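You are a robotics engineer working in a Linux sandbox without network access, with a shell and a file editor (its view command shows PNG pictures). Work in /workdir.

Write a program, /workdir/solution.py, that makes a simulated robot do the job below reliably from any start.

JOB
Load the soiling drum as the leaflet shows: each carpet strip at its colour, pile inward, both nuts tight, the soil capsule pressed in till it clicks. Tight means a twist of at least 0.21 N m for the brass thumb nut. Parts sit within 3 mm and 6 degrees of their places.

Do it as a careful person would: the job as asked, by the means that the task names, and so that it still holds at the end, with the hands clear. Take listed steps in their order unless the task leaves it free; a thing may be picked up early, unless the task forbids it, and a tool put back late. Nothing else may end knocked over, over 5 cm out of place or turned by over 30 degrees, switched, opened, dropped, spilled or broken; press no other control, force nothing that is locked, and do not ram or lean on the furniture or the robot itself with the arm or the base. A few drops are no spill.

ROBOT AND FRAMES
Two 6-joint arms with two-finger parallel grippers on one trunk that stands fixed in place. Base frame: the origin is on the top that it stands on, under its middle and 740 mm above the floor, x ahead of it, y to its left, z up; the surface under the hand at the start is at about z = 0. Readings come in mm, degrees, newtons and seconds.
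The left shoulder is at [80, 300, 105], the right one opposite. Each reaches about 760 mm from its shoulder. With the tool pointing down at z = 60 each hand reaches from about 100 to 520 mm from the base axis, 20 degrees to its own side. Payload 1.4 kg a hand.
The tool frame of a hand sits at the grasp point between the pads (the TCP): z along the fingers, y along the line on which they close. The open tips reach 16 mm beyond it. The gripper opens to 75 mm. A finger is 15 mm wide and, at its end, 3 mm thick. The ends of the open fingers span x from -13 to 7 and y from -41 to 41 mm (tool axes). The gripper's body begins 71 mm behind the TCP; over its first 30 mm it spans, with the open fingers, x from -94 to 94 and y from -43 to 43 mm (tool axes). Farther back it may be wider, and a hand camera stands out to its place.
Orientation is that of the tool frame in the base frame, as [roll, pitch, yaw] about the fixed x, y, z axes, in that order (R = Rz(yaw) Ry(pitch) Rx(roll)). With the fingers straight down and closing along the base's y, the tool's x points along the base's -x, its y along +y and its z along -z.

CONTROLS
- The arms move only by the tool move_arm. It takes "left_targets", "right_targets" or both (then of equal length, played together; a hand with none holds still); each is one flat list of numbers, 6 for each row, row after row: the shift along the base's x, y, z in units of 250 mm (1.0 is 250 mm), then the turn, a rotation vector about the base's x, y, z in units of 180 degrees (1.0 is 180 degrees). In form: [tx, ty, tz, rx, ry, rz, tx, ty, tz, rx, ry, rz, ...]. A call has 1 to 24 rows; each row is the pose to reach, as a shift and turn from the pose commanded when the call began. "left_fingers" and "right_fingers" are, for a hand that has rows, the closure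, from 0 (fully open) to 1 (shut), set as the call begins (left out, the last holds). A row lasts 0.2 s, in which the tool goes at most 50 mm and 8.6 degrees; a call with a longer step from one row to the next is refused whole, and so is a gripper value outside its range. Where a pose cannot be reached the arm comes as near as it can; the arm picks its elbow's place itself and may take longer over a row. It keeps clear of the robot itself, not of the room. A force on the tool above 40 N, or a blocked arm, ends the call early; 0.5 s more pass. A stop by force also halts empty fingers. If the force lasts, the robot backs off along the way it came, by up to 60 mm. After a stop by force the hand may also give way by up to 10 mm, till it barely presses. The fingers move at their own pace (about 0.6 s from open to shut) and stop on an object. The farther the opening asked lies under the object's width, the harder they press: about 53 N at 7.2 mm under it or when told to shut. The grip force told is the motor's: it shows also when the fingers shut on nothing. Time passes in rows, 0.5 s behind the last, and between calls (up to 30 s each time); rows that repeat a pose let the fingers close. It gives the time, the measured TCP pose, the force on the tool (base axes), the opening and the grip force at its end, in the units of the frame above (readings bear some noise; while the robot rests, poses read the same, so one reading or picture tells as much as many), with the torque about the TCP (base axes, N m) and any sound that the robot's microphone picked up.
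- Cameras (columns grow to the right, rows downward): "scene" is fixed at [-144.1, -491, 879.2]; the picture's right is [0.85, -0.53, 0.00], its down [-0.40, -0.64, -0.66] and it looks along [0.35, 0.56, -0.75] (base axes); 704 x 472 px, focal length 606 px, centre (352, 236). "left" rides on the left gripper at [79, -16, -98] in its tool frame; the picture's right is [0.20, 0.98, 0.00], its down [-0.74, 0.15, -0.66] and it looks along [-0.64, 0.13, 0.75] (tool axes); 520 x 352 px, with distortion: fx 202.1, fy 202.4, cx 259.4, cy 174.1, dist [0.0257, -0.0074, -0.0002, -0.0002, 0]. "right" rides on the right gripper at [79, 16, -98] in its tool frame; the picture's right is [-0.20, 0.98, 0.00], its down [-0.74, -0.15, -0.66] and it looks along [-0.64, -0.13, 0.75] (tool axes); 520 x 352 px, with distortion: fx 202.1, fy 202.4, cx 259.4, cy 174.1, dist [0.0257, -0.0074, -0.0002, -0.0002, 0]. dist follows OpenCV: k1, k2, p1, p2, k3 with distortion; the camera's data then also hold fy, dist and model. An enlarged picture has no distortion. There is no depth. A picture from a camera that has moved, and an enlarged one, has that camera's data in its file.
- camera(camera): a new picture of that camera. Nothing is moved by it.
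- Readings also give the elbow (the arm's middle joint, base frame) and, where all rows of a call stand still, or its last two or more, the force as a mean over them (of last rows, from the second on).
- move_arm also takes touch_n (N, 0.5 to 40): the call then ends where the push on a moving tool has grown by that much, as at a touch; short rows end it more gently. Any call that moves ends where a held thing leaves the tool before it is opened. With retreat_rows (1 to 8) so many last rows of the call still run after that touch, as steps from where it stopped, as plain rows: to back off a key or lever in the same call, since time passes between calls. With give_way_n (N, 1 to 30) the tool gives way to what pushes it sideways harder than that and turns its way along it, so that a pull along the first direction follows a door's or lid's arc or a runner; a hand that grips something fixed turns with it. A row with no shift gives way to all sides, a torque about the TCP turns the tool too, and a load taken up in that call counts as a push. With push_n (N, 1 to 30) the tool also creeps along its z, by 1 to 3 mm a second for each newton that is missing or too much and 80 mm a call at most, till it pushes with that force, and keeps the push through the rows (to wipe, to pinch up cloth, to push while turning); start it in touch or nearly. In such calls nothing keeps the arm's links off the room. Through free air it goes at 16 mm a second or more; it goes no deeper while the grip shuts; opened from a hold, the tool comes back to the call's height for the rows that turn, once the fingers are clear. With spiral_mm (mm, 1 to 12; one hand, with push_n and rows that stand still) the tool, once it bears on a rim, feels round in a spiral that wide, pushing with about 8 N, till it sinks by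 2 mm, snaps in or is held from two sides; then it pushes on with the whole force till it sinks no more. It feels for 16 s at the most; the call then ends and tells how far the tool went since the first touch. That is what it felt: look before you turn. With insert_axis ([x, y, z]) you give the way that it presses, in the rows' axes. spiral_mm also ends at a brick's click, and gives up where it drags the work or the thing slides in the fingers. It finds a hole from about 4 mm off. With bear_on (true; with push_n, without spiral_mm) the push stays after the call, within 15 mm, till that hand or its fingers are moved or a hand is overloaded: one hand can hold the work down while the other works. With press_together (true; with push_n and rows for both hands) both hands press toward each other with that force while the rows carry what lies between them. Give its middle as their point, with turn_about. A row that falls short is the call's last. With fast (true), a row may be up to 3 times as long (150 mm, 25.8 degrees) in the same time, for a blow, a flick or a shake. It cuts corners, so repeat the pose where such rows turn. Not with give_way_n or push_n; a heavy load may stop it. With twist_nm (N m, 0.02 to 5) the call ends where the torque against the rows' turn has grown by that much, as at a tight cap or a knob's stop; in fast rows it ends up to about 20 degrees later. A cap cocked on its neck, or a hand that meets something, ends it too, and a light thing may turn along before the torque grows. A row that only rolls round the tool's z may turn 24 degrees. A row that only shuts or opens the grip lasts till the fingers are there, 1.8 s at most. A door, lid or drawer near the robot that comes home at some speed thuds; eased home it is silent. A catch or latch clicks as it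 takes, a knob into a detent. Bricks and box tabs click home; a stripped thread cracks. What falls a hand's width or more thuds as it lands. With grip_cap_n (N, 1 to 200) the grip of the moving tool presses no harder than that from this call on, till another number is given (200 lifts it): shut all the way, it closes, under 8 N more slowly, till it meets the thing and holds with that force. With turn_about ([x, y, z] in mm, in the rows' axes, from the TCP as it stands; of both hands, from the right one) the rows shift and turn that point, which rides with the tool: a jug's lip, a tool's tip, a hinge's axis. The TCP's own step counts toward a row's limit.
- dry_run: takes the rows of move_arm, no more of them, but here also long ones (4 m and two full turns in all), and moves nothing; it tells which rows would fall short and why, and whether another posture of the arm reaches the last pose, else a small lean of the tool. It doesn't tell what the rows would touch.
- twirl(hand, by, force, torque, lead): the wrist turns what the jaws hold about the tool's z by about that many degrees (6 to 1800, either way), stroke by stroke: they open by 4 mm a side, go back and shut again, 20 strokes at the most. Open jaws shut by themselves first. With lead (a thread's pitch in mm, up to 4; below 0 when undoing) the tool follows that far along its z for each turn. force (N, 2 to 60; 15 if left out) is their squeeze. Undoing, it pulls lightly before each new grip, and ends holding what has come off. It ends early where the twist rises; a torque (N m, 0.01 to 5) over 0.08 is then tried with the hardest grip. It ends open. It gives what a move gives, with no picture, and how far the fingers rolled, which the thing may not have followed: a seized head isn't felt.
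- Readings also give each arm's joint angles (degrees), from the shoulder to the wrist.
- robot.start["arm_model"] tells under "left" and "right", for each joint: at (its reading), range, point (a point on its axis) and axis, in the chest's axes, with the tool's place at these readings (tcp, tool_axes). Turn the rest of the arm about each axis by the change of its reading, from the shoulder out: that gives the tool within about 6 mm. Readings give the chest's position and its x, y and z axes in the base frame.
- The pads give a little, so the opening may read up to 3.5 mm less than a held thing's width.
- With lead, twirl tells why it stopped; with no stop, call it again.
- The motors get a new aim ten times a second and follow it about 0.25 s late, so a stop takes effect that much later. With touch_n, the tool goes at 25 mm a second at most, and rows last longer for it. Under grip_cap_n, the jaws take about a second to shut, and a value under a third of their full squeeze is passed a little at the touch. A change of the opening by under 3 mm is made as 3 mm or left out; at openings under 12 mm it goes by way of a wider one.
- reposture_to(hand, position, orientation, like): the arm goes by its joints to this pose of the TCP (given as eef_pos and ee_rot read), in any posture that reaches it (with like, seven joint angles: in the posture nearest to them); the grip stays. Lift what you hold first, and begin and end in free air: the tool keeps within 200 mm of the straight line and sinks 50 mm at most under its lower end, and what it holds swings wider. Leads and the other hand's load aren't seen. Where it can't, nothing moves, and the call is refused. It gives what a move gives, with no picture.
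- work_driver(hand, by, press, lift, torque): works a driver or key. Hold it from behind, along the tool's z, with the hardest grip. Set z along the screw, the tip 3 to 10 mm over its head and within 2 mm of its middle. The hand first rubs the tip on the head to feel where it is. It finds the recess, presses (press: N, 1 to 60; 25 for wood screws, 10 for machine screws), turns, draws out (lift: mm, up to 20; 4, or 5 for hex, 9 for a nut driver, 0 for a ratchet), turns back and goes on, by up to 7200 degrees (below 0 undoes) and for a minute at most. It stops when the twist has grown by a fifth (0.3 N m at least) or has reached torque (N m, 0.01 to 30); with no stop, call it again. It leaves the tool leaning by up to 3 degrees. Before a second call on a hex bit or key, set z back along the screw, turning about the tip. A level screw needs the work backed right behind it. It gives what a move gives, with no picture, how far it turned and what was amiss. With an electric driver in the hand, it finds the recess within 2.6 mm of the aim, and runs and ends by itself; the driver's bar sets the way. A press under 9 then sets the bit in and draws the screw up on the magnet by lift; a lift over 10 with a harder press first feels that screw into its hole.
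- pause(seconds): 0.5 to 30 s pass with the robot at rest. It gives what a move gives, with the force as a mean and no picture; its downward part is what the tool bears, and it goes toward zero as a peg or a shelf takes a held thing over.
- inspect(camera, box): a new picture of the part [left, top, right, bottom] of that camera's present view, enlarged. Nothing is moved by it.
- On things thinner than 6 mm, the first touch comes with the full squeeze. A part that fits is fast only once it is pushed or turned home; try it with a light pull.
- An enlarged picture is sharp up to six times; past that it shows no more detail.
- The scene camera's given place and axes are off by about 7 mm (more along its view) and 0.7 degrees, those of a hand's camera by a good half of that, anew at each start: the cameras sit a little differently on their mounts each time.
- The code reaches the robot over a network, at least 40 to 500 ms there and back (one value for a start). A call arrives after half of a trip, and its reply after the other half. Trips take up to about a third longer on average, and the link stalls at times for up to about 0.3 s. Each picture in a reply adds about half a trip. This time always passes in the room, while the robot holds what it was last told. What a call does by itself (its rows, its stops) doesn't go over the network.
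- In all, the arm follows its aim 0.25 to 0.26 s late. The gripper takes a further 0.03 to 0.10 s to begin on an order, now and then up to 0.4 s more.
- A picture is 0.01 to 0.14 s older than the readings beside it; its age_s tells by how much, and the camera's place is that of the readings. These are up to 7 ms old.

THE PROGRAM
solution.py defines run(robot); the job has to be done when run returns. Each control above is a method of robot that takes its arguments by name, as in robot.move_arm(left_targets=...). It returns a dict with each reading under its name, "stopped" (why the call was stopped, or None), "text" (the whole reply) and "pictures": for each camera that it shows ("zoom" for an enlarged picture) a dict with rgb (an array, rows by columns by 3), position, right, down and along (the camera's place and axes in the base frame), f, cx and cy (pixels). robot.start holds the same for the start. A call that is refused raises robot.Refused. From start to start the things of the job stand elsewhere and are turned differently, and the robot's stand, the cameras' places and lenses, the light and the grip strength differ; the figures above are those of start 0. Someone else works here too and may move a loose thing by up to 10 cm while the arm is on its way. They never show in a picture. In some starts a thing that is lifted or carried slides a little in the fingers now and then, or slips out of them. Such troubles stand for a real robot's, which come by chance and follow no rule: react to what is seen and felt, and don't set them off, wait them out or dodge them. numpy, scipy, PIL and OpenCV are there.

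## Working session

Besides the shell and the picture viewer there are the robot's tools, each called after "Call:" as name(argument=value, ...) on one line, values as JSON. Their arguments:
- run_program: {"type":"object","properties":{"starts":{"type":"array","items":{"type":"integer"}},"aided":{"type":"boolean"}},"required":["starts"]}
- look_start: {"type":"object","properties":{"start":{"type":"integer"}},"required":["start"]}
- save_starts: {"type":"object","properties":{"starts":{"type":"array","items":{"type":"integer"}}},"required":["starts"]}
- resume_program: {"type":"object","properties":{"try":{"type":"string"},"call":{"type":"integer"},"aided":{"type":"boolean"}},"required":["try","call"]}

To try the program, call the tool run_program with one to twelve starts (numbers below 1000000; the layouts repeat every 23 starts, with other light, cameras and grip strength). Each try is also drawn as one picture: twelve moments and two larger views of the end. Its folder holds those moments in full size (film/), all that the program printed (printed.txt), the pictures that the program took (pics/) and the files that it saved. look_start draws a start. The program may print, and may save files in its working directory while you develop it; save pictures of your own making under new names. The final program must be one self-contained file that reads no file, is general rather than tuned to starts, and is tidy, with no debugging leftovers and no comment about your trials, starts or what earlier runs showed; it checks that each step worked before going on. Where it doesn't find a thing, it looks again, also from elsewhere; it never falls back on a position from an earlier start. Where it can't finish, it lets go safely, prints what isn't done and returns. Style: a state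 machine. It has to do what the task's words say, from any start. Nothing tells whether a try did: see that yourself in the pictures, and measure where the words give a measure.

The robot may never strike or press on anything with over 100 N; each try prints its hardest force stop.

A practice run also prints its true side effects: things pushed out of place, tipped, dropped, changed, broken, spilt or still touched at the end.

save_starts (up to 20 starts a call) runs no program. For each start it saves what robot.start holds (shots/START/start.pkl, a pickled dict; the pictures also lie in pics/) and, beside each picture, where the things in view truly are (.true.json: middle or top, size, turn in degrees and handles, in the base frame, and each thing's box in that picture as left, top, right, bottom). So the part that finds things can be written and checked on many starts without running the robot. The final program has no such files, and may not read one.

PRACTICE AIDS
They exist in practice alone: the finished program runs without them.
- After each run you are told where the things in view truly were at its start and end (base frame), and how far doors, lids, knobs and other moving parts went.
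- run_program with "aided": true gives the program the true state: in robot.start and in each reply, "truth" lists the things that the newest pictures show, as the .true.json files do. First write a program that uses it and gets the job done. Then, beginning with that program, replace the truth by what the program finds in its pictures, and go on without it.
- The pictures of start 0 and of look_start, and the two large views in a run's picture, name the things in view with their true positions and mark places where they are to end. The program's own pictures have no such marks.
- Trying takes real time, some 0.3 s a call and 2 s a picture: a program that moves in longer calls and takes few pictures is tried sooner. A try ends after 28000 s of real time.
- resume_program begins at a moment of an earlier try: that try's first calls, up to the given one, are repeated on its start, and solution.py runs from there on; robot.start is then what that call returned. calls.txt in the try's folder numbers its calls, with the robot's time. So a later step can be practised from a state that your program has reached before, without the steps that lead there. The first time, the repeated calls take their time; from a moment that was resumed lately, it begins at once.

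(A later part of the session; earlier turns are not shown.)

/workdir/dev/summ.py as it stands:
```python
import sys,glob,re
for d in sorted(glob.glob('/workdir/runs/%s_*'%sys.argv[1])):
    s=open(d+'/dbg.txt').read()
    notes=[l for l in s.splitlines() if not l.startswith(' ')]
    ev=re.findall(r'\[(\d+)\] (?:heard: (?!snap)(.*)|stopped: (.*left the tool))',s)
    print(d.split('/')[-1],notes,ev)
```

```bash
cd /workdir && cat src/54_loose.py
```

```text
class LoosePart(Part):
    """A part that lies anywhere on the top, and may be moved while the hand is on its way."""

    stands_alone = True
    shape = None
    size = 0.0
    level = 0.0
    turn = 0
    spread = (5, 5, 1.2, 0.5, 0.5, 5)
    opening = FULL_OPENING
    force = 200.0
    seen = None

    def __init__(self, bench, *arms):
        super().__init__(bench, arms[0])
        self.arms = arms
        self.tried = []
        self.grasp = None

    def spots(self, view):
        """Places in this view where the part may be."""
        raise NotImplementedError

    def grasps(self):
        """Arms and tool poses that grip the part where it lies, the better ones first."""
        raise NotImplementedError

    def rough_grasps(self):
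        """Those that will do to draw the part out of a cramped place."""
        return ()

    def extent(self, T, margin):
        return apply(T, grid(*[(-self.size - margin, self.size + margin)] * 2, (0,)))

    def fit(self, view, guess, reach, turn):
        """The part's pose, if it lies within this reach and turn of the guess."""
        step, yaws = max(1.5, reach / 12), span(turn, 8)
        guess = at(z=self.level - guess[2, 3]) @ guess
        start = search(view, self.shape, around(guess, step, reach, reach, 2 * (self.spread[2] // 2), yaws), step)
        fit = Fit([(view, self.shape)], start, self.spread, (3.5, 2.2, 1.5, 1, 0.7))
        dbg('fit', self.name, P6(fit.T), P6(inv(guess) @ fit.T)[:3], fit.hits, round(fit.share, 2))
        return fit.T if fit.share > 0.42 and fit.hits > 24 else None

    def spot_in(self, arm, view):
        """The part's pose, if it is at one of the likely places of this view."""
        seen = [self.bench.drum[:3, 3]]
        for spot in self.spots(view):
            fresh = norm(spot[:2] - seen[0][:2]) > FLANGE_R and norm(np.array(seen) - spot, axis=1).min() > 12
            if fresh and len(seen) < 5:
                seen.append(spot)
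                guess = at(spot[0], spot[1], self.level)
                found = self.fit(arm.look(self.extent(guess, 30)), guess, 20, self.turn)
                if found is not None:
                    return found
        return None

    def find(self):
        self.picked_at = None
        for arm in dict.fromkeys([*self.arms, self.bench.left, self.bench.right]):
            self.bench.take_over(arm)
            arm.rise()
            arm.grip(FULL_OPENING)
            for view in self.bench.scan(arm, None if self.lying is None else self.lying[:3, 3]):
                found = self.spot_in(arm, view)
                if found is not None:
                    self.lying = upright(found)
                    return self.choose_grasp()
        raise Trouble("it is not found")

    def best_of(self, grasps):
        """The first untried grasp with room enough round it, else the one with the most."""
        best, room = None, 0.0
        for arm, T in grasps:
            clearance = min(12.0, self.bench.clearance(arm, T, self.opening))
            fresh = all(other is not arm or norm(gap(T, tried)) > 5 for other, tried in self.tried)
            if fresh and clearance > room and arm.comes_down_to(T):
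                self.bench.take_over(arm)
                if arm.keeps_clear(T):
                    best, room = (arm, T), clearance
        return best

    def choose_grasp(self):
        best = self.best_of(self.grasps())
        self.cramped = best is None
        best = best or self.best_of(self.rough_grasps())
        self.tried = [] if best is None else self.tried + [best]
        if best is None:
            raise Trouble("it cannot be gripped where it lies")
        self.arm, self.grasp = best[0], inv(self.lying) @ best[1]
        dbg('grasp', self.arm.side, self.cramped, P6(best[1])[:3], bearing(-best[1][:3, 0]), tilt_of(best[1]))

    def pick(self):
        arm = self.arm
        self.bench.take_over(arm)
        arm.rise()
        arm.travel(arm.raised(self.lying @ self.grasp, SAFE_Z))
        arm.grip(self.opening)
        for height, reach in ((55, 30), (25, 8)):
            arm.travel(arm.eased(at(z=height) @ self.lying @ self.grasp), stride=20)
            found = self.fit(arm.look(self.extent(self.lying, reach + 8)), self.lying, reach, 0)
            if found is None:
                raise Trouble("it is no longer where it was")
            self.lying = found
        self.take(self.grasp, self.force)
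        arm.lift(18)

    def free_place(self):
        """A bare place with room round it, which both arms reach, as a pose for the tool that grips the part."""
        bench, arm, grasp = self.bench, self.arm, self.lying @ self.grasp
        middle = (bench.left.foot + bench.right.foot) / 2
        keep_off = [(bench.drum[:3, 3], FLANGE_R + 90), (middle, 110), (bench.left.foot, 175), (bench.right.foot, 175)]
        points = [middle + (x, y, 0) for x, y in grid(np.arange(60, 200, 20), span(220, 20))]
        points = [p for p in points if all(norm((p - q)[:2]) > room for q, room in keep_off)]
        points.sort(key=lambda p: norm(p - self.lying[:3, 3]))
        for view in bench.scan(arm, points[0]):
            for point in (p for p in points if norm(p - view.eye) < 400 and is_bare(view, p * (1, 1, 0), 48)):
                turn = arm.azimuth(point) - bearing(-grasp[:3, 0])
                T = at(*point[:2]) @ rz(turn) @ at(*-self.lying[:2, 3]) @ grasp
                if arm.comes_down_to(T) and arm.keeps_clear(T):
                    return T
        raise Trouble("there is no free place to draw it to")

    def draw_out(self):
        place = self.free_place()
        dbg('place', P6(place)[:3])
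        self.pick()
        self.picked_at = place
        self.put_back()
        self.lying = upright(place @ inv(self.grasp))


def middles(patches):
    return [patch.mean(0) for patch in sorted(patches, key=len, reverse=True)]


class Tumbler(LoosePart):
    name = "tumbler"
    widths = (34, 48)
    shape = staticmethod(tumbler_shape)
    size = 30.0
    turn = 56
    opening = 62.0
    LEAN = 23.0
    LOWEST_HAND_Z = 51.0

    def spots(self, view):
        return middles(blobs(view, merged(colour_mask(view, "yellow", 0.5), 9), TUMBLER_Z, 750, 3500))

    def across(self, yaw, lean):
        """The grasp across the upper balls at this heading in the tumbler's frame."""
        middle = 7.25 * np.cos(np.radians(3 * (yaw - 60))) * heading(yaw) + UP * BALLS[0, 2]
        return self.lying @ pinch(middle, yaw, lean, 12.5)

    def grasps(self):
        for lean in (self.LEAN, self.LEAN + 5, self.LEAN - 5):
            for arm in self.arms:
                for yaw in (60, 180, 300):
                    yield arm, self.across(yaw, lean)

    def rough_grasps(self):
        for lean, askew, yaw in grid((0, 12, 24, 34), (0, 30, 10, -10, 20, -20), range(0, 360, 60)):
            for arm in self.arms:
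                yield arm, self.across(yaw + askew, lean)

    def measure(self):
        """See how the tumbler sits in the fingers."""
        view = self.arm.look(apply(self.carried, grid((-35, 35), (-35, 35), (0, 40))))
        start = search(view, tumbler_shape, around(self.carried, 1.5, 3, 3, 3, (0,), span(8, 4), span(8, 4)), 1.5)
        fit = Fit([(view, tumbler_shape)], self.carried, (2, 2, 2, 6, 6, 4), (3, 2, 1, 0.7), start)
        dbg('held', P6(inv(self.carried) @ fit.T), round(fit.share, 2), self.arm.width)
        if fit.share > 0.5:
            self.held = inv(self.arm.tool) @ fit.T

    def approach(self):
        """The hand's heading in the drum: the balls then lie as in the leaflet, and the camera misses the studs."""
        drum = self.bench.drum
        yaws = bearing(drum[:3, 0]) + np.array([76.5, 196.5, 316.5])
        return yaws[np.abs(wrap(yaws - self.arm.azimuth(drum[:3, 3]))).argmin()]

    def over(self, z):
        """The tool pose that has the tumbler on the drum's axis with its lowest point at the height z."""
        middle = apply(self.bench.drum, UP * z)
        askew = wrap(bearing((pinch((0, 0, 0), 0, self.LEAN) @ self.held)[:3, 0]) - 60, 120)
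        tool = pinch((0, 0, 0), self.approach() - np.clip(askew, -16, 8), self.LEAN, 0)
        foot, balls = (tool @ self.held)[:3, 3], apply(tool @ self.held, BALLS)
        return self.arm.eased(pose(middle) @ at(-foot[0], -foot[1], BALL_R - balls[:, 2].min()) @ tool, middle)

    def sink_to(self, target):
        """Steer to this pose inside the drum by the sight of the drum."""
        arm = self.arm
        if arm.tool[2, 3] > target[2, 3] + 15:
            arm.lower(at(z=11) @ target)
            self.bench.glance(arm)
        strain = np.zeros(6)
        for _ in range(4):
            strain += arm.settle(target, 0.8, 3)
            held_up = norm(strain[:3]) > 10
            if held_up:
                arm.glide(nudged(arm.tool, -0.7 * strain))
            self.bench.glance(arm)
            dbg('sunk', arm.force, gap(target, arm.tool), arm.tool[2, 3], norm(strain[:3]))
            if held_up or norm(gap(arm.tool @ at(z=25), target @ at(z=25))[:2]) < 1.1:
                break
        if arm.tool[2, 3] > target[2, 3] + 9:
            raise Trouble("the hand does not get down into the drum")

    def set_down(self):
        """Let go just over the floor. The fingers would bear on the strips if the hand went any lower."""
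        self.sink_to(self.over(FLOOR_Z + max(2.5, self.LOWEST_HAND_Z - self.over(FLOOR_Z)[2, 3])))
        dbg('lag', self.arm.force, P6(inv(self.bench.drum) @ self.carried), self.arm.tool[2, 3])
        self.let_go(4.5)
        self.arm.lift(50)

    def place(self):
        arm = self.arm
        arm.rise(self.carry_z)
        arm.travel(self.over(STUD_TOP + 15))
        arm.glide(self.over(STUD_TOP - 15))
        self.bench.sight_drum(arm)
        self.measure()
        arm.settle(self.over(FLANGE_Z), 1.5, 2)
        self.set_down()

    def check(self):
        self.bench.overview()
        floor = self.bench.drum @ at(z=FLOOR_Z)
        view = self.bench.left.look(self.extent(floor, 20)).tints(0.4)
        start = search(view, tumbler_shape, around(floor, 2, 18, 18, 0, span(self.turn, 8)), 2)
        fit = Fit([(view, tumbler_shape)], start, (5, 5, 0.5, 0.5, 0.5, 5), (3, 2, 2), contrast=4)
        dbg('check', P6(inv(floor) @ fit.T), fit.hits, round(fit.share, 2))
        self.seen = at(z=FLOOR_Z - fit.T[2, 3]) @ upright(fit.T) if fit.share > 0.42 else None
        return self.seen is not None and norm(gap(floor, self.seen)[:2]) < 2.3

    def mend(self):
        """Take it again and set it in the middle. Turned toward a corner, the fingers get down far enough."""
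        if self.seen is None:
            return False
        arm = self.arm = self.bench.left
        askew = wrap(bearing(self.seen[:3, 0]) + 60 - self.approach(), 120)
        pair = apply(self.seen, UP * BALLS[0, 2]) + 7.25 * heading(self.approach() + askew)
        yaw, mouth = self.approach() + 13.5, apply(self.bench.drum, UP * (FLOOR_Z + STRIP_LENGTH))
        middle = mouth + 7 * heading(yaw) + UP * (pair[2] - mouth[2])
        if abs(askew) > 15 or norm(pair - middle) > 9:
            raise Trouble("it lies where the fingers cannot take it")
        swing = np.degrees(np.cross(pair - middle, UP) / (mouth[2] - pair[2]))
        grasp = pose(mouth, swing) @ pose(-mouth) @ pinch(middle, yaw, self.LEAN + 2, 12.5)
        arm.travel(arm.eased(at(z=95) @ grasp))
        arm.grip(47)
        self.sink_to(grasp)
        if not self.widths[0] < arm.grip(0, 20.0) < self.widths[1]:
            raise Trouble("the grip missed")
        self.held = at(y=-apply(inv(arm.tool), pair)[1]) @ inv(arm.tool) @ self.seen
        dbg('pinched', arm.width, apply(self.held, BALLS[::2]).ravel())
        arm.shift(UP * 5)
        self.set_down()
        return True


class Ring(LoosePart):
    name = "seal ring"
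    widths = (5, 12.5)
    shape = staticmethod(ring_shape)
    size = RING_OUTER
    spread = (5, 5, 6, 2, 2, 0.1)
    opening = 34.0

    def spots(self, view):
        """The centres of circles through the orange patches."""
        found = []
        for patch in sorted(blobs(view, colour_mask(view, "orange", 0.6), 8, 900, 15000), key=len, reverse=True):
            xy = patch[:, :2]
            x, y, rest = np.linalg.lstsq(np.c_[2 * xy, np.ones(len(xy))], (xy ** 2).sum(1), rcond=None)[0]
            if 55 ** 2 < rest + x * x + y * y < 95 ** 2:
                found.append(np.array([x, y, 0]))
        return found

    def grasps(self):
        """By the wall, with the ring to the left of the fingers."""
        middle = self.lying[:3, 3]
        for lean, roll in grid((0, 10, 20, 30), (-55, -70, -40, -85, -25, -10, 10, 30)):
            yaw = self.arm.azimuth(middle) + roll
            yield self.arm, pinch(middle + (RING_INNER + RING_OUTER) / 2 * heading(yaw - 90) + UP * 8, yaw, lean)

    def measure(self):
        arm = self.arm
        view = arm.look()
        start = search(view, ring_shape, around(self.carried, 1.5, 4, 4, 6, (0,), span(4, 2), span(4, 2)), 1.5)
        fit = Fit([(view, ring_shape)], self.carried, (3, 3, 3, 3, 3, 0.1), (3, 2, 1, 0.7), start)
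        dbg('held', P6(inv(self.carried) @ fit.T), round(fit.share, 2), arm.width)
        if fit.share > 0.4:
            self.held = inv(arm.tool) @ fit.T

    def over(self, z):
        """The tool pose that has the ring round the drum's axis at the height z."""
        drum = self.bench.drum
        side = min((0, 180), key=lambda a: norm(apply(drum, 70 * heading(a)) - self.arm.foot))
        ring = drum @ at(z=z) @ rz(side - bearing(inv(self.held)[:3, 3]))
        return self.arm.eased(ring @ inv(self.held), ring[:3, 3], 1.5)

    def place(self):
        arm = self.arm
        arm.rise(self.carry_z)
        arm.travel(arm.drawn_in(270), self.over(STUD_TOP + 18))
        self.bench.sight_drum(arm)
        self.measure()
        arm.settle(self.over(STUD_TOP + 8))
        arm.settle(self.over(97))
        self.bench.sight_drum(arm)
        self.measure()
        arm.settle(self.over(COLLAR_Z + 5), 0.6, 3)
        dbg('aim', P6(inv(self.bench.drum) @ self.carried))
        arm.lower(self.over(FLANGE_Z), 3, 6)
        arm.stir(2.0, 1.5)
        dbg('lag', P6(inv(self.bench.drum) @ self.carried), arm.force)
        self.let_go(6)
        self.bench.landmarks["drum"] = np.eye(4), ringed_drum_shape
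        self.bench.landmarks.update({way: (at(0, way * STUD_R), stud_shape) for way in (-1, 1)})
        arm.lift(45)

    def check(self):
        view = self.bench.watch()
        seat = self.bench.drum @ at(z=FLANGE_Z)
        start = search(view, ring_shape, around(seat, 1.5, 12, 12, 3), 1.5)
        fit = Fit([(view, ring_shape)], seat, (6, 6, 3, 3, 3, 0.1), (3, 1.5, 0.8), start)
        off = inv(seat) @ fit.T
        dbg('check', P6(off), fit.share)
        self.seen = fit.T if fit.share > 0.4 else None
        return self.seen is not None and norm(off[:2, 3]) < 2.3 and tilt_of(off) < 1.1

    def mend(self):
        """A ring that rides on the collar stands out on its low side. Push that in, clear of the studs."""
        if self.seen is None:
            return False
        arm, drum = self.arm, self.bench.drum
        off = inv(drum) @ self.seen
        sides = [*range(-60, 61, 5), *range(120, 241, 5)]
        outward = drum[:3, :3] @ max(map(heading, sides), key=lambda side: side @ (off[:3, 3] + 200 * off[:3, 2]))
        yaw = arm.azimuth(drum[:3, 3]) + wrap(bearing(outward) + 90 - arm.azimuth(drum[:3, 3]), 180)

        def tips(radius, z):
            point = drum[:3, 3] + outward * radius + UP * z
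            return arm.eased(pinch(point, yaw, 0, FINGERTIP), point)

        clear = RING_OUTER + norm(off[:2, 3]) + 13
        arm.travel(tips(clear, SAFE_Z))
        arm.grip(0, 20.0)
        arm.settle(tips(clear, FLANGE_Z + 7), 1.5, 2)
        arm.glide(tips(RING_OUTER + 1, FLANGE_Z + 7), 3)
        arm.glide(tips(clear, FLANGE_Z + 12))
        arm.rise()
        return True

    def secure(self):
        self.bench.landmarks["ring"] = at(*(inv(self.bench.drum) @ self.seen)[:2, 3], FLANGE_Z), ring_rim_shape


class Lid(LoosePart):
    name = "lid"
    widths = (30, 39)
    shape = staticmethod(lid_shape)
    size = 85.0
    turn = 90
    opening = 56.0
    LEAN = 25.0

    def spots(self, view):
        return middles(blobs(view, dark_mask(view), KNOB_TOP / 2, 650, 2200))

    def fit(self, view, guess, reach, turn):
        knob = search(view, knob_shape, around(guess, 1.5, reach, reach), 1.5)
        knob = Fit([(view, knob_shape)], knob, (5, 5, 1, 0.3, 0.3, 0.1), (3, 2, 1))
        if knob.share < 0.6:
            return None
        start = search(view, holes_shape, around(knob.T, 1.5, 3, 3, 0, span(max(turn, 4), 1)), 1.0)
        fit = Fit([(view, lid_shape)], start, (5, 5, 2, 0.7, 0.7, 3), (3, 2, 1, 0.7), contrast=5)
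        dbg('fit', self.name, P6(fit.T), P6(inv(guess) @ fit.T)[:3], fit.hits, round(fit.share, 2), knob.share)
        return upright(fit.T) if fit.share > 0.5 else None

    def grasps(self):
        """By the knob, turned so that the arm reaches the drum and the camera sees both holes there."""
        drum = self.bench.drum
        toward = wrap(self.arm.azimuth(drum[:3, 3]) - bearing(drum[:3, 0]), 180)
        for roll, turn in grid((20, 10, 0, 30), (0, 180)):
            yield self.arm, self.lying @ pinch(UP * (KNOB_TOP - 11), toward - roll * np.sign(toward) + turn, self.LEAN)

    def measure(self, eye):
        """See from the camera of the arm eye where the held lid is."""
        guess = self.carried
        view = eye.look(apply(guess, spokes(12) * (LID_R + 8) + UP * LID_TOP))
        holes = holes_shape if eye is self.arm else near_hole_shape
        start = search(view, lid_body_shape, around(guess, 1.5, 6, 6, 7.5, (0,), span(3, 1.5), span(3, 1.5)), 1.5)
        body = Fit([(view, lid_body_shape)], guess, (3, 3, 3, 3, 3, 0.01), (2, 1, 0.6), start, 5)
        start = search(view, holes, around(body.T, 0.75, y=1.5, yaws=span(6, 0.4)), 0.75)
        fit = Fit([(view, lid_body_shape), (view, holes)], guess, (2, 2, 2, 3, 3, 3), (1.2, 0.8, 0.6), start, 5)
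        dbg('held', eye.side, P6(inv(guess) @ fit.T), round(fit.share, 2), self.arm.width)
        dbg('   at', P6(inv(self.bench.drum) @ fit.T))
        if fit.share < 0.35:
            raise Trouble("it is not seen in the hand")
        self.held = inv(self.arm.tool) @ fit.T

    def seat(self, lid):
        """The lid's place nearest to this pose."""
        return max((self.bench.drum @ rz(a) for a in (0, 180)), key=lambda T: T[:3, 0] @ lid[:3, 0])

    def holes(self):
        """The mouths of the held lid's holes, measured from the tops of their studs."""
        ends = grid((0,), (-STUD_R, STUD_R), (0,))
        return apply(inv(self.seat(self.carried)) @ self.carried, ends) - ends - UP * STUD_TOP

    def over(self, z):
        """The tool pose that has the lid's holes over the studs, its foot at the height z."""
        drum = self.bench.drum
        lids = [drum @ at(z=z) @ rz(a) for a in (0, 180)]
        lid = min(lids, key=lambda T: (T @ inv(self.held))[:3, 0] @ heading(self.arm.azimuth(drum[:3, 3])))
        return self.arm.eased(lid @ inv(self.held), lid[:3, 3], 1.5)

    def thread(self, eye):
        """Line the holes up just over the studs and set them on. True if both studs went in."""
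        arm = self.arm
        arm.glide(self.over(STUD_TOP + 9))
        for _ in range(4):
            arm.settle(self.over(STUD_TOP + 5), 0.6, 2)
            self.measure(eye)
            dbg('holes', self.holes().ravel())
            if norm(self.holes()[:, :2], axis=1).max() < 1.0:
                break
        arm.shift(-UP * (self.holes()[:, 2].mean() + 5), stride=3)
        for radius in (0.0, 3.0, 4.5):
            if radius:
                arm.stir(radius, 1.5)
            self.measure(eye)
            dbg('lag', arm.force, self.holes().ravel())
            if self.holes()[:, 2].max() < -2.2:
                return True
        arm.lift(20)
        self.measure(eye)
        return False

    def place(self):
        arm, eye = self.arm, self.bench.left
        if self.carried[2, 3] < LID_Z:
            self.measure(arm)
        self.bench.watch()
        arm.rise(self.carry_z)
        arm.travel(self.over(STUD_TOP + 18))
        self.measure(eye)
        if not any(self.thread(eye) for _ in range(3)):
            raise Trouble("it does not go over the studs")
        lag = arm.lower(self.over(LID_Z - 2), 4)
        dbg('lag', lag, arm.force, self.holes().ravel())
        if lag > 12:
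            raise Trouble("it sticks on the studs")
        self.let_go(14)
        arm.lift(30)

    def check(self):
        self.bench.park(self.arm)
        view = self.bench.watch()
        seat = self.bench.drum @ at(z=LID_Z)
        fit = Fit([(view, lid_body_shape)], seat, (3, 3, 5, 3, 3, 1), (5, 3, 1.5, 0.8), contrast=5)
        off = inv(seat) @ fit.T
        dbg('check', P6(off), fit.share)
        self.lying = fit.T
        return fit.share > 0.5 and norm(off[:3, 3]) < 2.5 and tilt_of(off) < 1.5

    def secure(self):
        self.bench.landmarks["lid"] = at(*(inv(self.bench.drum) @ self.lying)[:2, 3], LID_Z), lid_body_shape
```

Call:
run_program(starts=[164,165,160,156,313,303,3,18,170,171,172,173])

```text
start 164: the program ran to its end; ended at 999 s after 627 calls; force stops 0; side effects: none; picture: runs/048_start164/film.png
truly, at the start (base frame, mm): cream carpet strip middle [312.0, 285.0, 48.0], turned -90.0 degrees; red carpet strip middle [312.0, 375.0, 48.0], turned -90.0 degrees; cream carpet strip middle [358.0, 285.0, 48.0], turned -90.0 degrees; red carpet strip middle [358.0, 375.0, 48.0], turned -90.0 degrees; cream carpet strip middle [404.0, 285.0, 48.0], turned -90.0 degrees; red carpet strip middle [404.0, 375.0, 48.0], turned -90.0 degrees; studded tumbler middle [190.0, -215.0, 19.0], turned -87.0 degrees; orange seal ring middle [408.0, 562.0, 8.0], turned -112.0 degrees; clear drum lid middle [369.0, -165.0, 17.0], turned -92.0 degrees; brass thumb nut middle [117.0, -29.0, 10.0], turned -75.0 degrees; brass thumb nut middle [168.0, -89.0, 10.0], turned -63.0 degrees; leaflet middle [558.0, 179.0, 133.0], turned -83.0 degrees; notebook middle [575.0, -370.0, 7.0], turned -86.0 degrees; soiling drum middle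 [295.0, 110.0, 61.0], turned -90.0 degrees
truly, at the end (base frame, mm): cream carpet strip middle [270.0, 66.0, 49.0], turned 150.0 degrees; red carpet strip middle [244.0, 111.0, 49.0], turned 90.0 degrees; cream carpet strip middle [269.0, 154.0, 49.0], turned 30.0 degrees; red carpet strip middle [321.0, 66.0, 49.0], turned -150.0 degrees; cream carpet strip middle [346.0, 110.0, 49.0], turned -90.0 degrees; red carpet strip middle [321.0, 155.0, 49.0], turned -30.0 degrees; studded tumbler middle [294.0, 111.0, 25.0], turned -89.0 degrees; orange seal ring middle [296.0, 109.0, 86.0], turned 174.0 degrees; clear drum lid middle [295.0, 109.0, 111.0], turned -90.0 degrees; brass thumb nut middle [295.0, 23.0, 112.0], turned -33.0 degrees; brass thumb nut middle [295.0, 197.0, 112.0], turned -89.0 degrees; soil capsule middle [295.0, 109.0, 118.0], turned -171.0 degrees; soiling drum middle [295.0, 110.0, 61.0], turned -90.0 degrees; leaflet middle [558.0, 179.0, 133.0], turned -83.0 degrees; notebook middle [575.0, -370.0, 7.0], turned -86.0 degrees
real 1735 s cpu 37 s calls 627 robot 999 s

start 165: the program ran to its end; ended at 966 s after 649 calls; force stops 0; side effects: none; picture: runs/048_start165/film.png
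truly, at the start (base frame, mm): cream carpet strip middle [312.0, 285.0, 48.0], turned -90.0 degrees; red carpet strip middle [312.0, 375.0, 48.0], turned -90.0 degrees; cream carpet strip middle [358.0, 285.0, 48.0], turned -90.0 degrees; red carpet strip middle [358.0, 375.0, 48.0], turned -90.0 degrees; cream carpet strip middle [404.0, 285.0, 48.0], turned -90.0 degrees; red carpet strip middle [404.0, 375.0, 48.0], turned -90.0 degrees; studded tumbler middle [141.0, -91.0, 19.0], turned -87.0 degrees; orange seal ring middle [399.0, 551.0, 8.0], turned -97.0 degrees; clear drum lid middle [369.0, -157.0, 17.0], turned -88.0 degrees; brass thumb nut middle [209.0, -22.0, 10.0], turned -74.0 degrees; brass thumb nut middle [204.0, -114.0, 10.0], turned -95.0 degrees; soil capsule middle [240.0, 440.0, 34.0], turned -90.0 degrees; notebook middle [575.0, -370.0, 7.0], turned -86.0 degrees; soiling drum middle [295.0, 110.0, 61.0], turned -90.0 degrees; leaflet middle [588.0, 110.0, 133.0], turned -90.0 degrees
truly, at the end (base frame, mm): cream carpet strip middle [269.0, 66.0, 49.0], turned 150.0 degrees; red carpet strip middle [244.0, 111.0, 49.0], turned 90.0 degrees; cream carpet strip middle [269.0, 155.0, 49.0], turned 30.0 degrees; red carpet strip middle [320.0, 65.0, 49.0], turned -150.0 degrees; cream carpet strip middle [346.0, 110.0, 49.0], turned -90.0 degrees; red carpet strip middle [321.0, 154.0, 49.0], turned -30.0 degrees; studded tumbler middle [295.0, 109.0, 25.0], turned 29.0 degrees; orange seal ring middle [295.0, 111.0, 86.0], turned -152.0 degrees; clear drum lid middle [294.0, 109.0, 111.0], turned -90.0 degrees; brass thumb nut middle [295.0, 197.0, 112.0], turned -105.0 degrees; brass thumb nut middle [295.0, 23.0, 112.0], turned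 -63.0 degrees; soil capsule middle [295.0, 109.0, 118.0], turned -166.0 degrees; soiling drum middle [295.0, 110.0, 61.0], turned -90.0 degrees; notebook middle [575.0, -370.0, 7.0], turned -86.0 degrees
seal ring, place: it slipped out of the hand
seal ring, check: it is not in its place
lid, pick: it is no longer where it was
real 1590 s cpu 40 s calls 649 robot 966 s

start 160: the program ran to its end; ended at 962 s after 616 calls; force stops 0; side effects: none; picture: runs/048_start160/film.png
truly, at the start (base frame, mm): cream carpet strip middle [312.0, 285.0, 48.0], turned -90.0 degrees; red carpet strip middle [312.0, 375.0, 48.0], turned -90.0 degrees; cream carpet strip middle [358.0, 285.0, 48.0], turned -90.0 degrees; red carpet strip middle [358.0, 375.0, 48.0], turned -90.0 degrees; cream carpet strip middle [404.0, 285.0, 48.0], turned -90.0 degrees; red carpet strip middle [404.0, 375.0, 48.0], turned -90.0 degrees; studded tumbler middle [208.0, -227.0, 19.0], turned -63.0 degrees; orange seal ring middle [440.0, 520.0, 8.0], turned -81.0 degrees; clear drum lid middle [365.0, -140.0, 17.0], turned -90.0 degrees; brass thumb nut middle [126.0, 26.0, 10.0], turned -94.0 degrees; brass thumb nut middle [139.0, -116.0, 10.0], turned -106.0 degrees; soil capsule middle [240.0, 440.0, 34.0], turned -90.0 degrees; notebook middle [575.0, -370.0, 7.0], turned -86.0 degrees; soiling drum middle [295.0, 110.0, 61.0], turned -90.0 degrees; leaflet middle [579.0, 113.0, 133.0], turned -90.0 degrees
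truly, at the end (base frame, mm): cream carpet strip middle [269.0, 66.0, 49.0], turned 150.0 degrees; red carpet strip middle [244.0, 110.0, 49.0], turned 90.0 degrees; cream carpet strip middle [269.0, 154.0, 49.0], turned 30.0 degrees; red carpet strip middle [320.0, 66.0, 49.0], turned -150.0 degrees; cream carpet strip middle [346.0, 110.0, 49.0], turned -90.0 degrees; red carpet strip middle [320.0, 155.0, 49.0], turned -30.0 degrees; studded tumbler middle [294.0, 110.0, 25.0], turned -89.0 degrees; orange seal ring middle [295.0, 110.0, 86.0], turned -117.0 degrees; clear drum lid middle [296.0, 109.0, 111.0], turned -90.0 degrees; brass thumb nut middle [295.0, 197.0, 112.0], turned -118.0 degrees; brass thumb nut middle [295.0, 23.0, 112.0], turned -63.0 degrees; soil capsule middle [296.0, 109.0, 118.0], turned -167.0 degrees; soiling drum middle [295.0, 110.0, 61.0], turned -90.0 degrees; notebook middle [575.0, -370.0, 7.0], turned -86.0 degrees; leaflet middle [579.0, 113.0, 133.0], turned -90.0 degrees
lid, pick: it is no longer where it was
real 1572 s cpu 38 s calls 616 robot 962 s

start 156: the program ran to its end; ended at 968 s after 657 calls; force stops 0; side effects: none; picture: runs/048_start156/film.png
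truly, at the start (base frame, mm): cream carpet strip middle [312.0, 285.0, 48.0], turned -90.0 degrees; red carpet strip middle [312.0, 375.0, 48.0], turned -90.0 degrees; cream carpet strip middle [358.0, 285.0, 48.0], turned -90.0 degrees; red carpet strip middle [358.0, 375.0, 48.0], turned -90.0 degrees; cream carpet strip middle [404.0, 285.0, 48.0], turned -90.0 degrees; red carpet strip middle [404.0, 375.0, 48.0], turned -90.0 degrees; studded tumbler middle [112.0, -163.0, 19.0], turned -83.0 degrees; orange seal ring middle [380.0, 523.0, 8.0], turned -96.0 degrees; clear drum lid middle [374.0, -133.0, 17.0], turned -89.0 degrees; brass thumb nut middle [93.0, 34.0, 10.0], turned -75.0 degrees; brass thumb nut middle [203.0, -28.0, 10.0], turned -123.0 degrees; soil capsule middle [240.0, 440.0, 34.0], turned -90.0 degrees; notebook middle [575.0, -370.0, 7.0], turned -86.0 degrees; soiling drum middle [295.0, 110.0, 61.0], turned -90.0 degrees; leaflet middle [588.0, 110.0, 133.0], turned -90.0 degrees
truly, at the end (base frame, mm): cream carpet strip middle [269.0, 66.0, 49.0], turned 150.0 degrees; red carpet strip middle [244.0, 110.0, 49.0], turned 90.0 degrees; cream carpet strip middle [269.0, 154.0, 49.0], turned 30.0 degrees; red carpet strip middle [321.0, 66.0, 49.0], turned -150.0 degrees; cream carpet strip middle [347.0, 110.0, 49.0], turned -90.0 degrees; red carpet strip middle [321.0, 155.0, 49.0], turned -30.0 degrees; studded tumbler middle [295.0, 109.0, 25.0], turned 29.0 degrees; orange seal ring middle [295.0, 110.0, 86.0], turned 128.0 degrees; clear drum lid middle [296.0, 109.0, 111.0], turned -90.0 degrees; brass thumb nut middle [295.0, 197.0, 112.0], turned -143.0 degrees; brass thumb nut middle [295.0, 23.0, 112.0], turned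 -97.0 degrees; soil capsule middle [296.0, 109.0, 118.0], turned -170.0 degrees; soiling drum middle [295.0, 110.0, 61.0], turned -90.0 degrees; notebook middle [575.0, -370.0, 7.0], turned -86.0 degrees; leaflet middle [588.0, 110.0, 133.0], turned -90.0 degrees
lid, pick: it is no longer where it was
real 1599 s cpu 40 s calls 657 robot 968 s

start 313: the program ran to its end; ended at 1036 s after 688 calls; force stops 0; side effects: none; picture: runs/048_start313/film.png
truly, at the start (base frame, mm): cream carpet strip middle [312.0, 285.0, 48.0], turned -90.0 degrees; red carpet strip middle [312.0, 375.0, 48.0], turned -90.0 degrees; cream carpet strip middle [358.0, 285.0, 48.0], turned -90.0 degrees; red carpet strip middle [358.0, 375.0, 48.0], turned -90.0 degrees; cream carpet strip middle [404.0, 285.0, 48.0], turned -90.0 degrees; red carpet strip middle [404.0, 375.0, 48.0], turned -90.0 degrees; studded tumbler middle [163.0, -220.0, 19.0], turned -116.0 degrees; orange seal ring middle [362.0, 510.0, 8.0], turned -94.0 degrees; clear drum lid middle [376.0, -156.0, 17.0], turned -90.0 degrees; brass thumb nut middle [89.0, 2.0, 10.0], turned -67.0 degrees; brass thumb nut middle [228.0, -72.0, 10.0], turned -125.0 degrees; soil capsule middle [240.0, 440.0, 34.0], turned -90.0 degrees; leaflet middle [592.0, 180.0, 133.0], turned -90.0 degrees; notebook middle [575.0, -370.0, 7.0], turned -86.0 degrees; soiling drum middle [295.0, 110.0, 61.0], turned -90.0 degrees
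truly, at the end (base frame, mm): cream carpet strip middle [269.0, 66.0, 49.0], turned 150.0 degrees; red carpet strip middle [244.0, 111.0, 49.0], turned 90.0 degrees; cream carpet strip middle [270.0, 155.0, 49.0], turned 30.0 degrees; red carpet strip middle [320.0, 65.0, 49.0], turned -150.0 degrees; cream carpet strip middle [346.0, 110.0, 49.0], turned -90.0 degrees; red carpet strip middle [320.0, 154.0, 49.0], turned -30.0 degrees; studded tumbler middle [294.0, 111.0, 25.0], turned -90.0 degrees; orange seal ring middle [295.0, 110.0, 86.0], turned -134.0 degrees; clear drum lid middle [295.0, 109.0, 111.0], turned -90.0 degrees; brass thumb nut middle [295.0, 197.0, 112.0], turned 18.0 degrees; brass thumb nut middle [295.0, 23.0, 112.0], turned -98.0 degrees; soil capsule middle [295.0, 109.0, 118.0], turned -167.0 degrees; soiling drum middle [295.0, 110.0, 61.0], turned -90.0 degrees; notebook middle [575.0, -370.0, 7.0], turned -86.0 degrees; leaflet middle [592.0, 180.0, 133.0], turned -90.0 degrees
seal ring, place: it slipped out of the hand
seal ring, check: it is not in its place
soil capsule, secure: it is not pressed home
real 1717 s cpu 47 s calls 688 robot 1036 s

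start 303: the program ran to its end; ended at 986 s after 613 calls; force stops 0; side effects: none; picture: runs/048_start303/film.png
truly, at the start (base frame, mm): cream carpet strip middle [312.0, 285.0, 48.0], turned -90.0 degrees; red carpet strip middle [312.0, 375.0, 48.0], turned -90.0 degrees; cream carpet strip middle [358.0, 285.0, 48.0], turned -90.0 degrees; red carpet strip middle [358.0, 375.0, 48.0], turned -90.0 degrees; cream carpet strip middle [404.0, 285.0, 48.0], turned -90.0 degrees; red carpet strip middle [404.0, 375.0, 48.0], turned -90.0 degrees; studded tumbler middle [141.0, -91.0, 19.0], turned -87.0 degrees; orange seal ring middle [399.0, 551.0, 8.0], turned -97.0 degrees; clear drum lid middle [369.0, -157.0, 17.0], turned -88.0 degrees; brass thumb nut middle [209.0, -22.0, 10.0], turned -74.0 degrees; brass thumb nut middle [204.0, -114.0, 10.0], turned -95.0 degrees; soil capsule middle [240.0, 440.0, 34.0], turned -90.0 degrees; notebook middle [575.0, -370.0, 7.0], turned -86.0 degrees; soiling drum middle [295.0, 110.0, 61.0], turned -90.0 degrees; leaflet middle [588.0, 110.0, 133.0], turned -90.0 degrees
truly, at the end (base frame, mm): cream carpet strip middle [269.0, 66.0, 49.0], turned 150.0 degrees; red carpet strip middle [244.0, 111.0, 49.0], turned 90.0 degrees; cream carpet strip middle [269.0, 154.0, 49.0], turned 30.0 degrees; red carpet strip middle [320.0, 65.0, 49.0], turned -150.0 degrees; cream carpet strip middle [346.0, 111.0, 49.0], turned -90.0 degrees; red carpet strip middle [321.0, 154.0, 49.0], turned -30.0 degrees; studded tumbler middle [295.0, 109.0, 25.0], turned 28.0 degrees; orange seal ring middle [295.0, 110.0, 86.0], turned -169.0 degrees; clear drum lid middle [294.0, 109.0, 111.0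], turned -90.0 degrees; brass thumb nut middle [295.0, 197.0, 112.0], turned -136.0 degrees; brass thumb nut middle [295.0, 23.0, 112.0], turned -57.0 degrees; soil capsule middle [294.0, 109.0, 118.0], turned -166.0 degrees; soiling drum middle [295.0, 110.0, 61.0], turned -90.0 degrees; notebook middle [575.0, -370.0, 7.0], turned -86.0 degrees; leaflet middle [588.0, 110.0, 133.0], turned -90.0 degrees
real 1620 s cpu 38 s calls 613 robot 986 s

start 3: the program ran to its end; ended at 1101 s after 679 calls; force stops 0; side effects: none; picture: runs/048_start3/film.png
truly, at the start (base frame, mm): cream carpet strip middle [312.0, 285.0, 48.0], turned -90.0 degrees; red carpet strip middle [312.0, 375.0, 48.0], turned -90.0 degrees; cream carpet strip middle [358.0, 285.0, 48.0], turned -90.0 degrees; red carpet strip middle [358.0, 375.0, 48.0], turned -90.0 degrees; cream carpet strip middle [404.0, 285.0, 48.0], turned -90.0 degrees; red carpet strip middle [404.0, 375.0, 48.0], turned -90.0 degrees; studded tumbler middle [190.0, -215.0, 19.0], turned -87.0 degrees; orange seal ring middle [408.0, 562.0, 8.0], turned -112.0 degrees; clear drum lid middle [369.0, -165.0, 17.0], turned -92.0 degrees; brass thumb nut middle [117.0, -29.0, 10.0], turned -75.0 degrees; brass thumb nut middle [168.0, -89.0, 10.0], turned -63.0 degrees; leaflet middle [558.0, 179.0, 133.0], turned -83.0 degrees; notebook middle [575.0, -370.0, 7.0], turned -86.0 degrees; soiling drum middle [295.0, 110.0, 61.0], turned -90.0 degrees
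truly, at the end (base frame, mm): cream carpet strip middle [269.0, 66.0, 49.0], turned 150.0 degrees; red carpet strip middle [244.0, 109.0, 49.0], turned 90.0 degrees; cream carpet strip middle [270.0, 155.0, 49.0], turned 30.0 degrees; red carpet strip middle [320.0, 65.0, 49.0], turned -150.0 degrees; cream carpet strip middle [347.0, 110.0, 49.0], turned -90.0 degrees; red carpet strip middle [321.0, 154.0, 49.0], turned -30.0 degrees; studded tumbler middle [294.0, 112.0, 25.0], turned -88.0 degrees; orange seal ring middle [296.0, 109.0, 86.0], turned 175.0 degrees; clear drum lid middle [295.0, 109.0, 111.0], turned -90.0 degrees; brass thumb nut middle [295.0, 197.0, 112.0], turned -79.0 degrees; brass thumb nut middle [295.0, 23.0, 112.0], turned -26.0 degrees; soil capsule middle [295.0, 109.0, 118.0], turned -171.0 degrees; soiling drum middle [295.0, 110.0, 61.0], turned -90.0 degrees; leaflet middle [558.0, 179.0, 133.0], turned -83.0 degrees; notebook middle [575.0, -370.0, 7.0], turned -86.0 degrees
tumbler, check: it is not in its place
real 1844 s cpu 40 s calls 679 robot 1101 s

start 18: the program ran to its end; ended at 1123 s after 692 calls; force stops 0; side effects: none; picture: runs/048_start18/film.png
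truly, at the start (base frame, mm): cream carpet strip middle [312.0, 285.0, 48.0], turned -90.0 degrees; red carpet strip middle [312.0, 375.0, 48.0], turned -90.0 degrees; cream carpet strip middle [358.0, 285.0, 48.0], turned -90.0 degrees; red carpet strip middle [358.0, 375.0, 48.0], turned -90.0 degrees; cream carpet strip middle [404.0, 285.0, 48.0], turned -90.0 degrees; red carpet strip middle [404.0, 375.0, 48.0], turned -90.0 degrees; studded tumbler middle [112.0, -163.0, 19.0], turned -83.0 degrees; orange seal ring middle [380.0, 523.0, 8.0], turned -96.0 degrees; clear drum lid middle [374.0, -133.0, 17.0], turned -89.0 degrees; brass thumb nut middle [93.0, 34.0, 10.0], turned -75.0 degrees; brass thumb nut middle [203.0, -28.0, 10.0], turned -123.0 degrees; soil capsule middle [240.0, 440.0, 34.0], turned -90.0 degrees; notebook middle [575.0, -370.0, 7.0], turned -86.0 degrees; soiling drum middle [295.0, 110.0, 61.0], turned -90.0 degrees; leaflet middle [588.0, 110.0, 133.0], turned -90.0 degrees
truly, at the end (base frame, mm): cream carpet strip middle [269.0, 66.0, 49.0], turned 150.0 degrees; red carpet strip middle [244.0, 111.0, 49.0], turned 90.0 degrees; cream carpet strip middle [270.0, 155.0, 49.0], turned 30.0 degrees; red carpet strip middle [320.0, 65.0, 49.0], turned -150.0 degrees; cream carpet strip middle [346.0, 110.0, 49.0], turned -90.0 degrees; red carpet strip middle [321.0, 154.0, 49.0], turned -30.0 degrees; studded tumbler middle [295.0, 109.0, 25.0], turned 31.0 degrees; orange seal ring middle [295.0, 110.0, 86.0], turned 128.0 degrees; clear drum lid middle [295.0, 110.0, 111.0], turned -90.0 degrees; brass thumb nut middle [295.0, 197.0, 112.0], turned -152.0 degrees; brass thumb nut middle [295.0, 23.0, 112.0], turned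 -96.0 degrees; soil capsule middle [295.0, 110.0, 118.0], turned -170.0 degrees; soiling drum middle [295.0, 110.0, 61.0], turned -90.0 degrees; notebook middle [575.0, -370.0, 7.0], turned -86.0 degrees; leaflet middle [588.0, 110.0, 133.0], turned -90.0 degrees
lid, place: it slipped out of the hand
lid, check: it is not in its place
real 1813 s cpu 44 s calls 692 robot 1123 s

start 170: the program ran to its end; ended at 1075 s after 637 calls; force stops 0; side effects: none; picture: runs/048_start170/film.png
truly, at the start (base frame, mm): cream carpet strip middle [312.0, 285.0, 48.0], turned -90.0 degrees; red carpet strip middle [312.0, 375.0, 48.0], turned -90.0 degrees; cream carpet strip middle [358.0, 285.0, 48.0], turned -90.0 degrees; red carpet strip middle [358.0, 375.0, 48.0], turned -90.0 degrees; cream carpet strip middle [404.0, 285.0, 48.0], turned -90.0 degrees; red carpet strip middle [404.0, 375.0, 48.0], turned -90.0 degrees; studded tumbler middle [84.0, -112.0, 19.0], turned -71.0 degrees; orange seal ring middle [386.0, 530.0, 8.0], turned -91.0 degrees; clear drum lid middle [369.0, -138.0, 17.0], turned -93.0 degrees; brass thumb nut middle [140.0, 25.0, 10.0], turned -106.0 degrees; brass thumb nut middle [121.0, -41.0, 10.0], turned -110.0 degrees; notebook middle [575.0, -370.0, 7.0], turned -86.0 degrees; soiling drum middle [295.0, 110.0, 61.0], turned -90.0 degrees; leaflet middle [588.0, 110.0, 133.0], turned -90.0 degrees
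truly, at the end (base frame, mm): cream carpet strip middle [269.0, 66.0, 49.0], turned 150.0 degrees; red carpet strip middle [244.0, 110.0, 49.0], turned 90.0 degrees; cream carpet strip middle [269.0, 154.0, 49.0], turned 30.0 degrees; red carpet strip middle [320.0, 66.0, 49.0], turned -150.0 degrees; cream carpet strip middle [346.0, 110.0, 49.0], turned -90.0 degrees; red carpet strip middle [321.0, 154.0, 49.0], turned -30.0 degrees; studded tumbler middle [295.0, 109.0, 25.0], turned 31.0 degrees; orange seal ring middle [295.0, 110.0, 86.0], turned -162.0 degrees; clear drum lid middle [296.0, 109.0, 111.0], turned -90.0 degrees; brass thumb nut middle [295.0, 197.0, 112.0], turned -126.0 degrees; brass thumb nut middle [295.0, 23.0, 112.0], turned -63.0 degrees; soil capsule middle [296.0, 109.0, 118.0], turned -172.0 degrees; soiling drum middle [295.0, 110.0, 61.0], turned -90.0 degrees; notebook middle [575.0, -370.0, 7.0], turned -86.0 degrees; leaflet middle [588.0, 110.0, 133.0], turned -90.0 degrees
lid, pick: it is no longer where it was
real 1683 s cpu 38 s calls 637 robot 1075 s

start 171: the program ran to its end; ended at 1036 s after 641 calls; force stops 0; side effects: none; picture: runs/048_start171/film.png
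truly, at the start (base frame, mm): cream carpet strip middle [312.0, 285.0, 48.0], turned -90.0 degrees; red carpet strip middle [312.0, 375.0, 48.0], turned -90.0 degrees; cream carpet strip middle [358.0, 285.0, 48.0], turned -90.0 degrees; red carpet strip middle [358.0, 375.0, 48.0], turned -90.0 degrees; cream carpet strip middle [404.0, 285.0, 48.0], turned -90.0 degrees; red carpet strip middle [404.0, 375.0, 48.0], turned -90.0 degrees; studded tumbler middle [115.0, -108.0, 19.0], turned -79.0 degrees; orange seal ring middle [376.0, 513.0, 8.0], turned -94.0 degrees; clear drum lid middle [365.0, -140.0, 17.0], turned -90.0 degrees; brass thumb nut middle [192.0, -60.0, 10.0], turned -55.0 degrees; brass thumb nut middle [206.0, -115.0, 10.0], turned -90.0 degrees; soil capsule middle [240.0, 440.0, 34.0], turned -90.0 degrees; notebook middle [575.0, -370.0, 7.0], turned -86.0 degrees; soiling drum middle [295.0, 110.0, 61.0], turned -90.0 degrees; leaflet middle [585.0, 107.0, 133.0], turned -89.0 degrees
truly, at the end (base frame, mm): cream carpet strip middle [270.0, 66.0, 49.0], turned 150.0 degrees; red carpet strip middle [244.0, 110.0, 49.0], turned 90.0 degrees; cream carpet strip middle [269.0, 154.0, 49.0], turned 30.0 degrees; red carpet strip middle [320.0, 65.0, 49.0], turned -150.0 degrees; cream carpet strip middle [346.0, 110.0, 49.0], turned -90.0 degrees; red carpet strip middle [321.0, 154.0, 49.0], turned -30.0 degrees; studded tumbler middle [294.0, 109.0, 25.0], turned 31.0 degrees; orange seal ring middle [296.0, 110.0, 86.0], turned 131.0 degrees; clear drum lid middle [295.0, 109.0, 111.0], turned -90.0 degrees; brass thumb nut middle [295.0, 197.0, 112.0], turned -73.0 degrees; brass thumb nut middle [295.0, 23.0, 112.0], turned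 -63.0 degrees; soil capsule middle [295.0, 109.0, 119.0], turned -172.0 degrees; soiling drum middle [295.0, 110.0, 61.0], turned -90.0 degrees; notebook middle [575.0, -370.0, 7.0], turned -86.0 degrees; leaflet middle [585.0, 107.0, 133.0], turned -89.0 degrees
real 1699 s cpu 39 s calls 641 robot 1036 s

start 172: the program ran to its end; ended at 1118 s after 642 calls; force stops 0; side effects: none; picture: runs/048_start172/film.png
truly, at the start (base frame, mm): cream carpet strip middle [312.0, 285.0, 48.0], turned -90.0 degrees; red carpet strip middle [312.0, 375.0, 48.0], turned -90.0 degrees; cream carpet strip middle [358.0, 285.0, 48.0], turned -90.0 degrees; red carpet strip middle [358.0, 375.0, 48.0], turned -90.0 degrees; cream carpet strip middle [404.0, 285.0, 48.0], turned -90.0 degrees; red carpet strip middle [404.0, 375.0, 48.0], turned -90.0 degrees; studded tumbler middle [213.0, -250.0, 19.0], turned -82.0 degrees; orange seal ring middle [301.0, 572.0, 8.0], turned -69.0 degrees; clear drum lid middle [365.0, -140.0, 17.0], turned -90.0 degrees; brass thumb nut middle [168.0, -65.0, 10.0], turned -77.0 degrees; brass thumb nut middle [109.0, -127.0, 10.0], turned -85.0 degrees; leaflet middle [566.0, 196.0, 133.0], turned -89.0 degrees; notebook middle [575.0, -370.0, 7.0], turned -86.0 degrees; soiling drum middle [295.0, 110.0, 61.0], turned -90.0 degrees
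truly, at the end (base frame, mm): cream carpet strip middle [269.0, 66.0, 49.0], turned 150.0 degrees; red carpet strip middle [244.0, 110.0, 49.0], turned 90.0 degrees; cream carpet strip middle [269.0, 154.0, 49.0], turned 30.0 degrees; red carpet strip middle [320.0, 65.0, 49.0], turned -150.0 degrees; cream carpet strip middle [346.0, 110.0, 49.0], turned -90.0 degrees; red carpet strip middle [321.0, 154.0, 49.0], turned -30.0 degrees; studded tumbler middle [294.0, 110.0, 25.0], turned -91.0 degrees; orange seal ring middle [295.0, 109.0, 86.0], turned -152.0 degrees; clear drum lid middle [296.0, 109.0, 111.0], turned -90.0 degrees; brass thumb nut middle [295.0, 23.0, 112.0], turned -42.0 degrees; brass thumb nut middle [295.0, 197.0, 112.0], turned -129.0 degrees; soil capsule middle [296.0, 109.0, 118.0], turned -167.0 degrees; soiling drum middle [295.0, 110.0, 61.0], turned -90.0 degrees; notebook middle [575.0, -370.0, 7.0], turned -86.0 degrees; leaflet middle [566.0, 196.0, 133.0], turned -89.0 degrees
soil capsule, secure: it is not pressed home
real 1770 s cpu 39 s calls 642 robot 1118 s

start 173: the program ran to its end; ended at 962 s after 643 calls; force stops 0; side effects: none; picture: runs/048_start173/film.png
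truly, at the start (base frame, mm): cream carpet strip middle [312.0, 285.0, 48.0], turned -90.0 degrees; red carpet strip middle [312.0, 375.0, 48.0], turned -90.0 degrees; cream carpet strip middle [358.0, 285.0, 48.0], turned -90.0 degrees; red carpet strip middle [358.0, 375.0, 48.0], turned -90.0 degrees; cream carpet strip middle [404.0, 285.0, 48.0], turned -90.0 degrees; red carpet strip middle [404.0, 375.0, 48.0], turned -90.0 degrees; studded tumbler middle [185.0, -249.0, 19.0], turned -61.0 degrees; orange seal ring middle [420.0, 546.0, 8.0], turned -67.0 degrees; clear drum lid middle [371.0, -156.0, 17.0], turned -89.0 degrees; brass thumb nut middle [179.0, -65.0, 10.0], turned -74.0 degrees; brass thumb nut middle [87.0, -115.0, 10.0], turned -57.0 degrees; notebook middle [575.0, -370.0, 7.0], turned -86.0 degrees; soiling drum middle [295.0, 110.0, 61.0], turned -90.0 degrees; leaflet middle [588.0, 110.0, 133.0], turned -90.0 degrees
truly, at the end (base frame, mm): cream carpet strip middle [269.0, 66.0, 49.0], turned 150.0 degrees; red carpet strip middle [244.0, 111.0, 49.0], turned 90.0 degrees; cream carpet strip middle [270.0, 154.0, 49.0], turned 30.0 degrees; red carpet strip middle [321.0, 66.0, 49.0], turned -150.0 degrees; cream carpet strip middle [346.0, 110.0, 49.0], turned -90.0 degrees; red carpet strip middle [321.0, 154.0, 49.0], turned -30.0 degrees; studded tumbler middle [294.0, 111.0, 25.0], turned -90.0 degrees; orange seal ring middle [295.0, 110.0, 86.0], turned -135.0 degrees; clear drum lid middle [295.0, 109.0, 111.0], turned -90.0 degrees; brass thumb nut middle [295.0, 23.0, 112.0], turned -39.0 degrees; brass thumb nut middle [295.0, 197.0, 112.0], turned -73.0 degrees; soil capsule middle [295.0, 109.0, 118.0], turned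 -164.0 degrees; soiling drum middle [295.0, 110.0, 61.0], turned -90.0 degrees; notebook middle [575.0, -370.0, 7.0], turned -86.0 degrees
soil capsule, secure: it is not pressed home
real 1592 s cpu 42 s calls 643 robot 962 s
```

```bash
cd /workdir && python3 dev/summ.py 048 | cut -c1-220 | head -70
```

```text
048_start156 ['lid, pick: it is no longer where it was', 'real 1599 s cpu 40 s calls 657 robot 968 s'] []
048_start160 ['lid, pick: it is no longer where it was', 'real 1572 s cpu 38 s calls 616 robot 962 s'] []
048_start164 ['real 1735 s cpu 37 s calls 627 robot 999 s'] []
048_start165 ['seal ring, place: it slipped out of the hand', 'seal ring, check: it is not in its place', 'lid, pick: it is no longer where it was', 'real 1590 s cpu 40 s calls 649 robot 966 s'] [('261', '', 'stopped in 
048_start170 ['lid, pick: it is no longer where it was', 'real 1683 s cpu 38 s calls 637 robot 1075 s'] []
048_start171 ['real 1699 s cpu 39 s calls 641 robot 1036 s'] []
048_start172 ['soil capsule, secure: it is not pressed home', 'real 1770 s cpu 39 s calls 642 robot 1118 s'] []
048_start173 ['soil capsule, secure: it is not pressed home', 'real 1592 s cpu 42 s calls 643 robot 962 s'] []
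048_start18 ['lid, place: it slipped out of the hand', 'lid, check: it is not in its place', 'real 1813 s cpu 44 s calls 692 robot 1123 s'] [('331', '', 'stopped in row 4 (right hand): the held thing left the tool')]
048_start3 ['tumbler, check: it is not in its place', 'real 1844 s cpu 40 s calls 679 robot 1101 s'] []
048_start303 ['real 1620 s cpu 38 s calls 613 robot 986 s'] []
048_start313 ['seal ring, place: it slipped out of the hand', 'seal ring, check: it is not in its place', 'soil capsule, secure: it is not pressed home', 'real 1717 s cpu 47 s calls 688 robot 1036 s'] [('270', '', 'stopp
```

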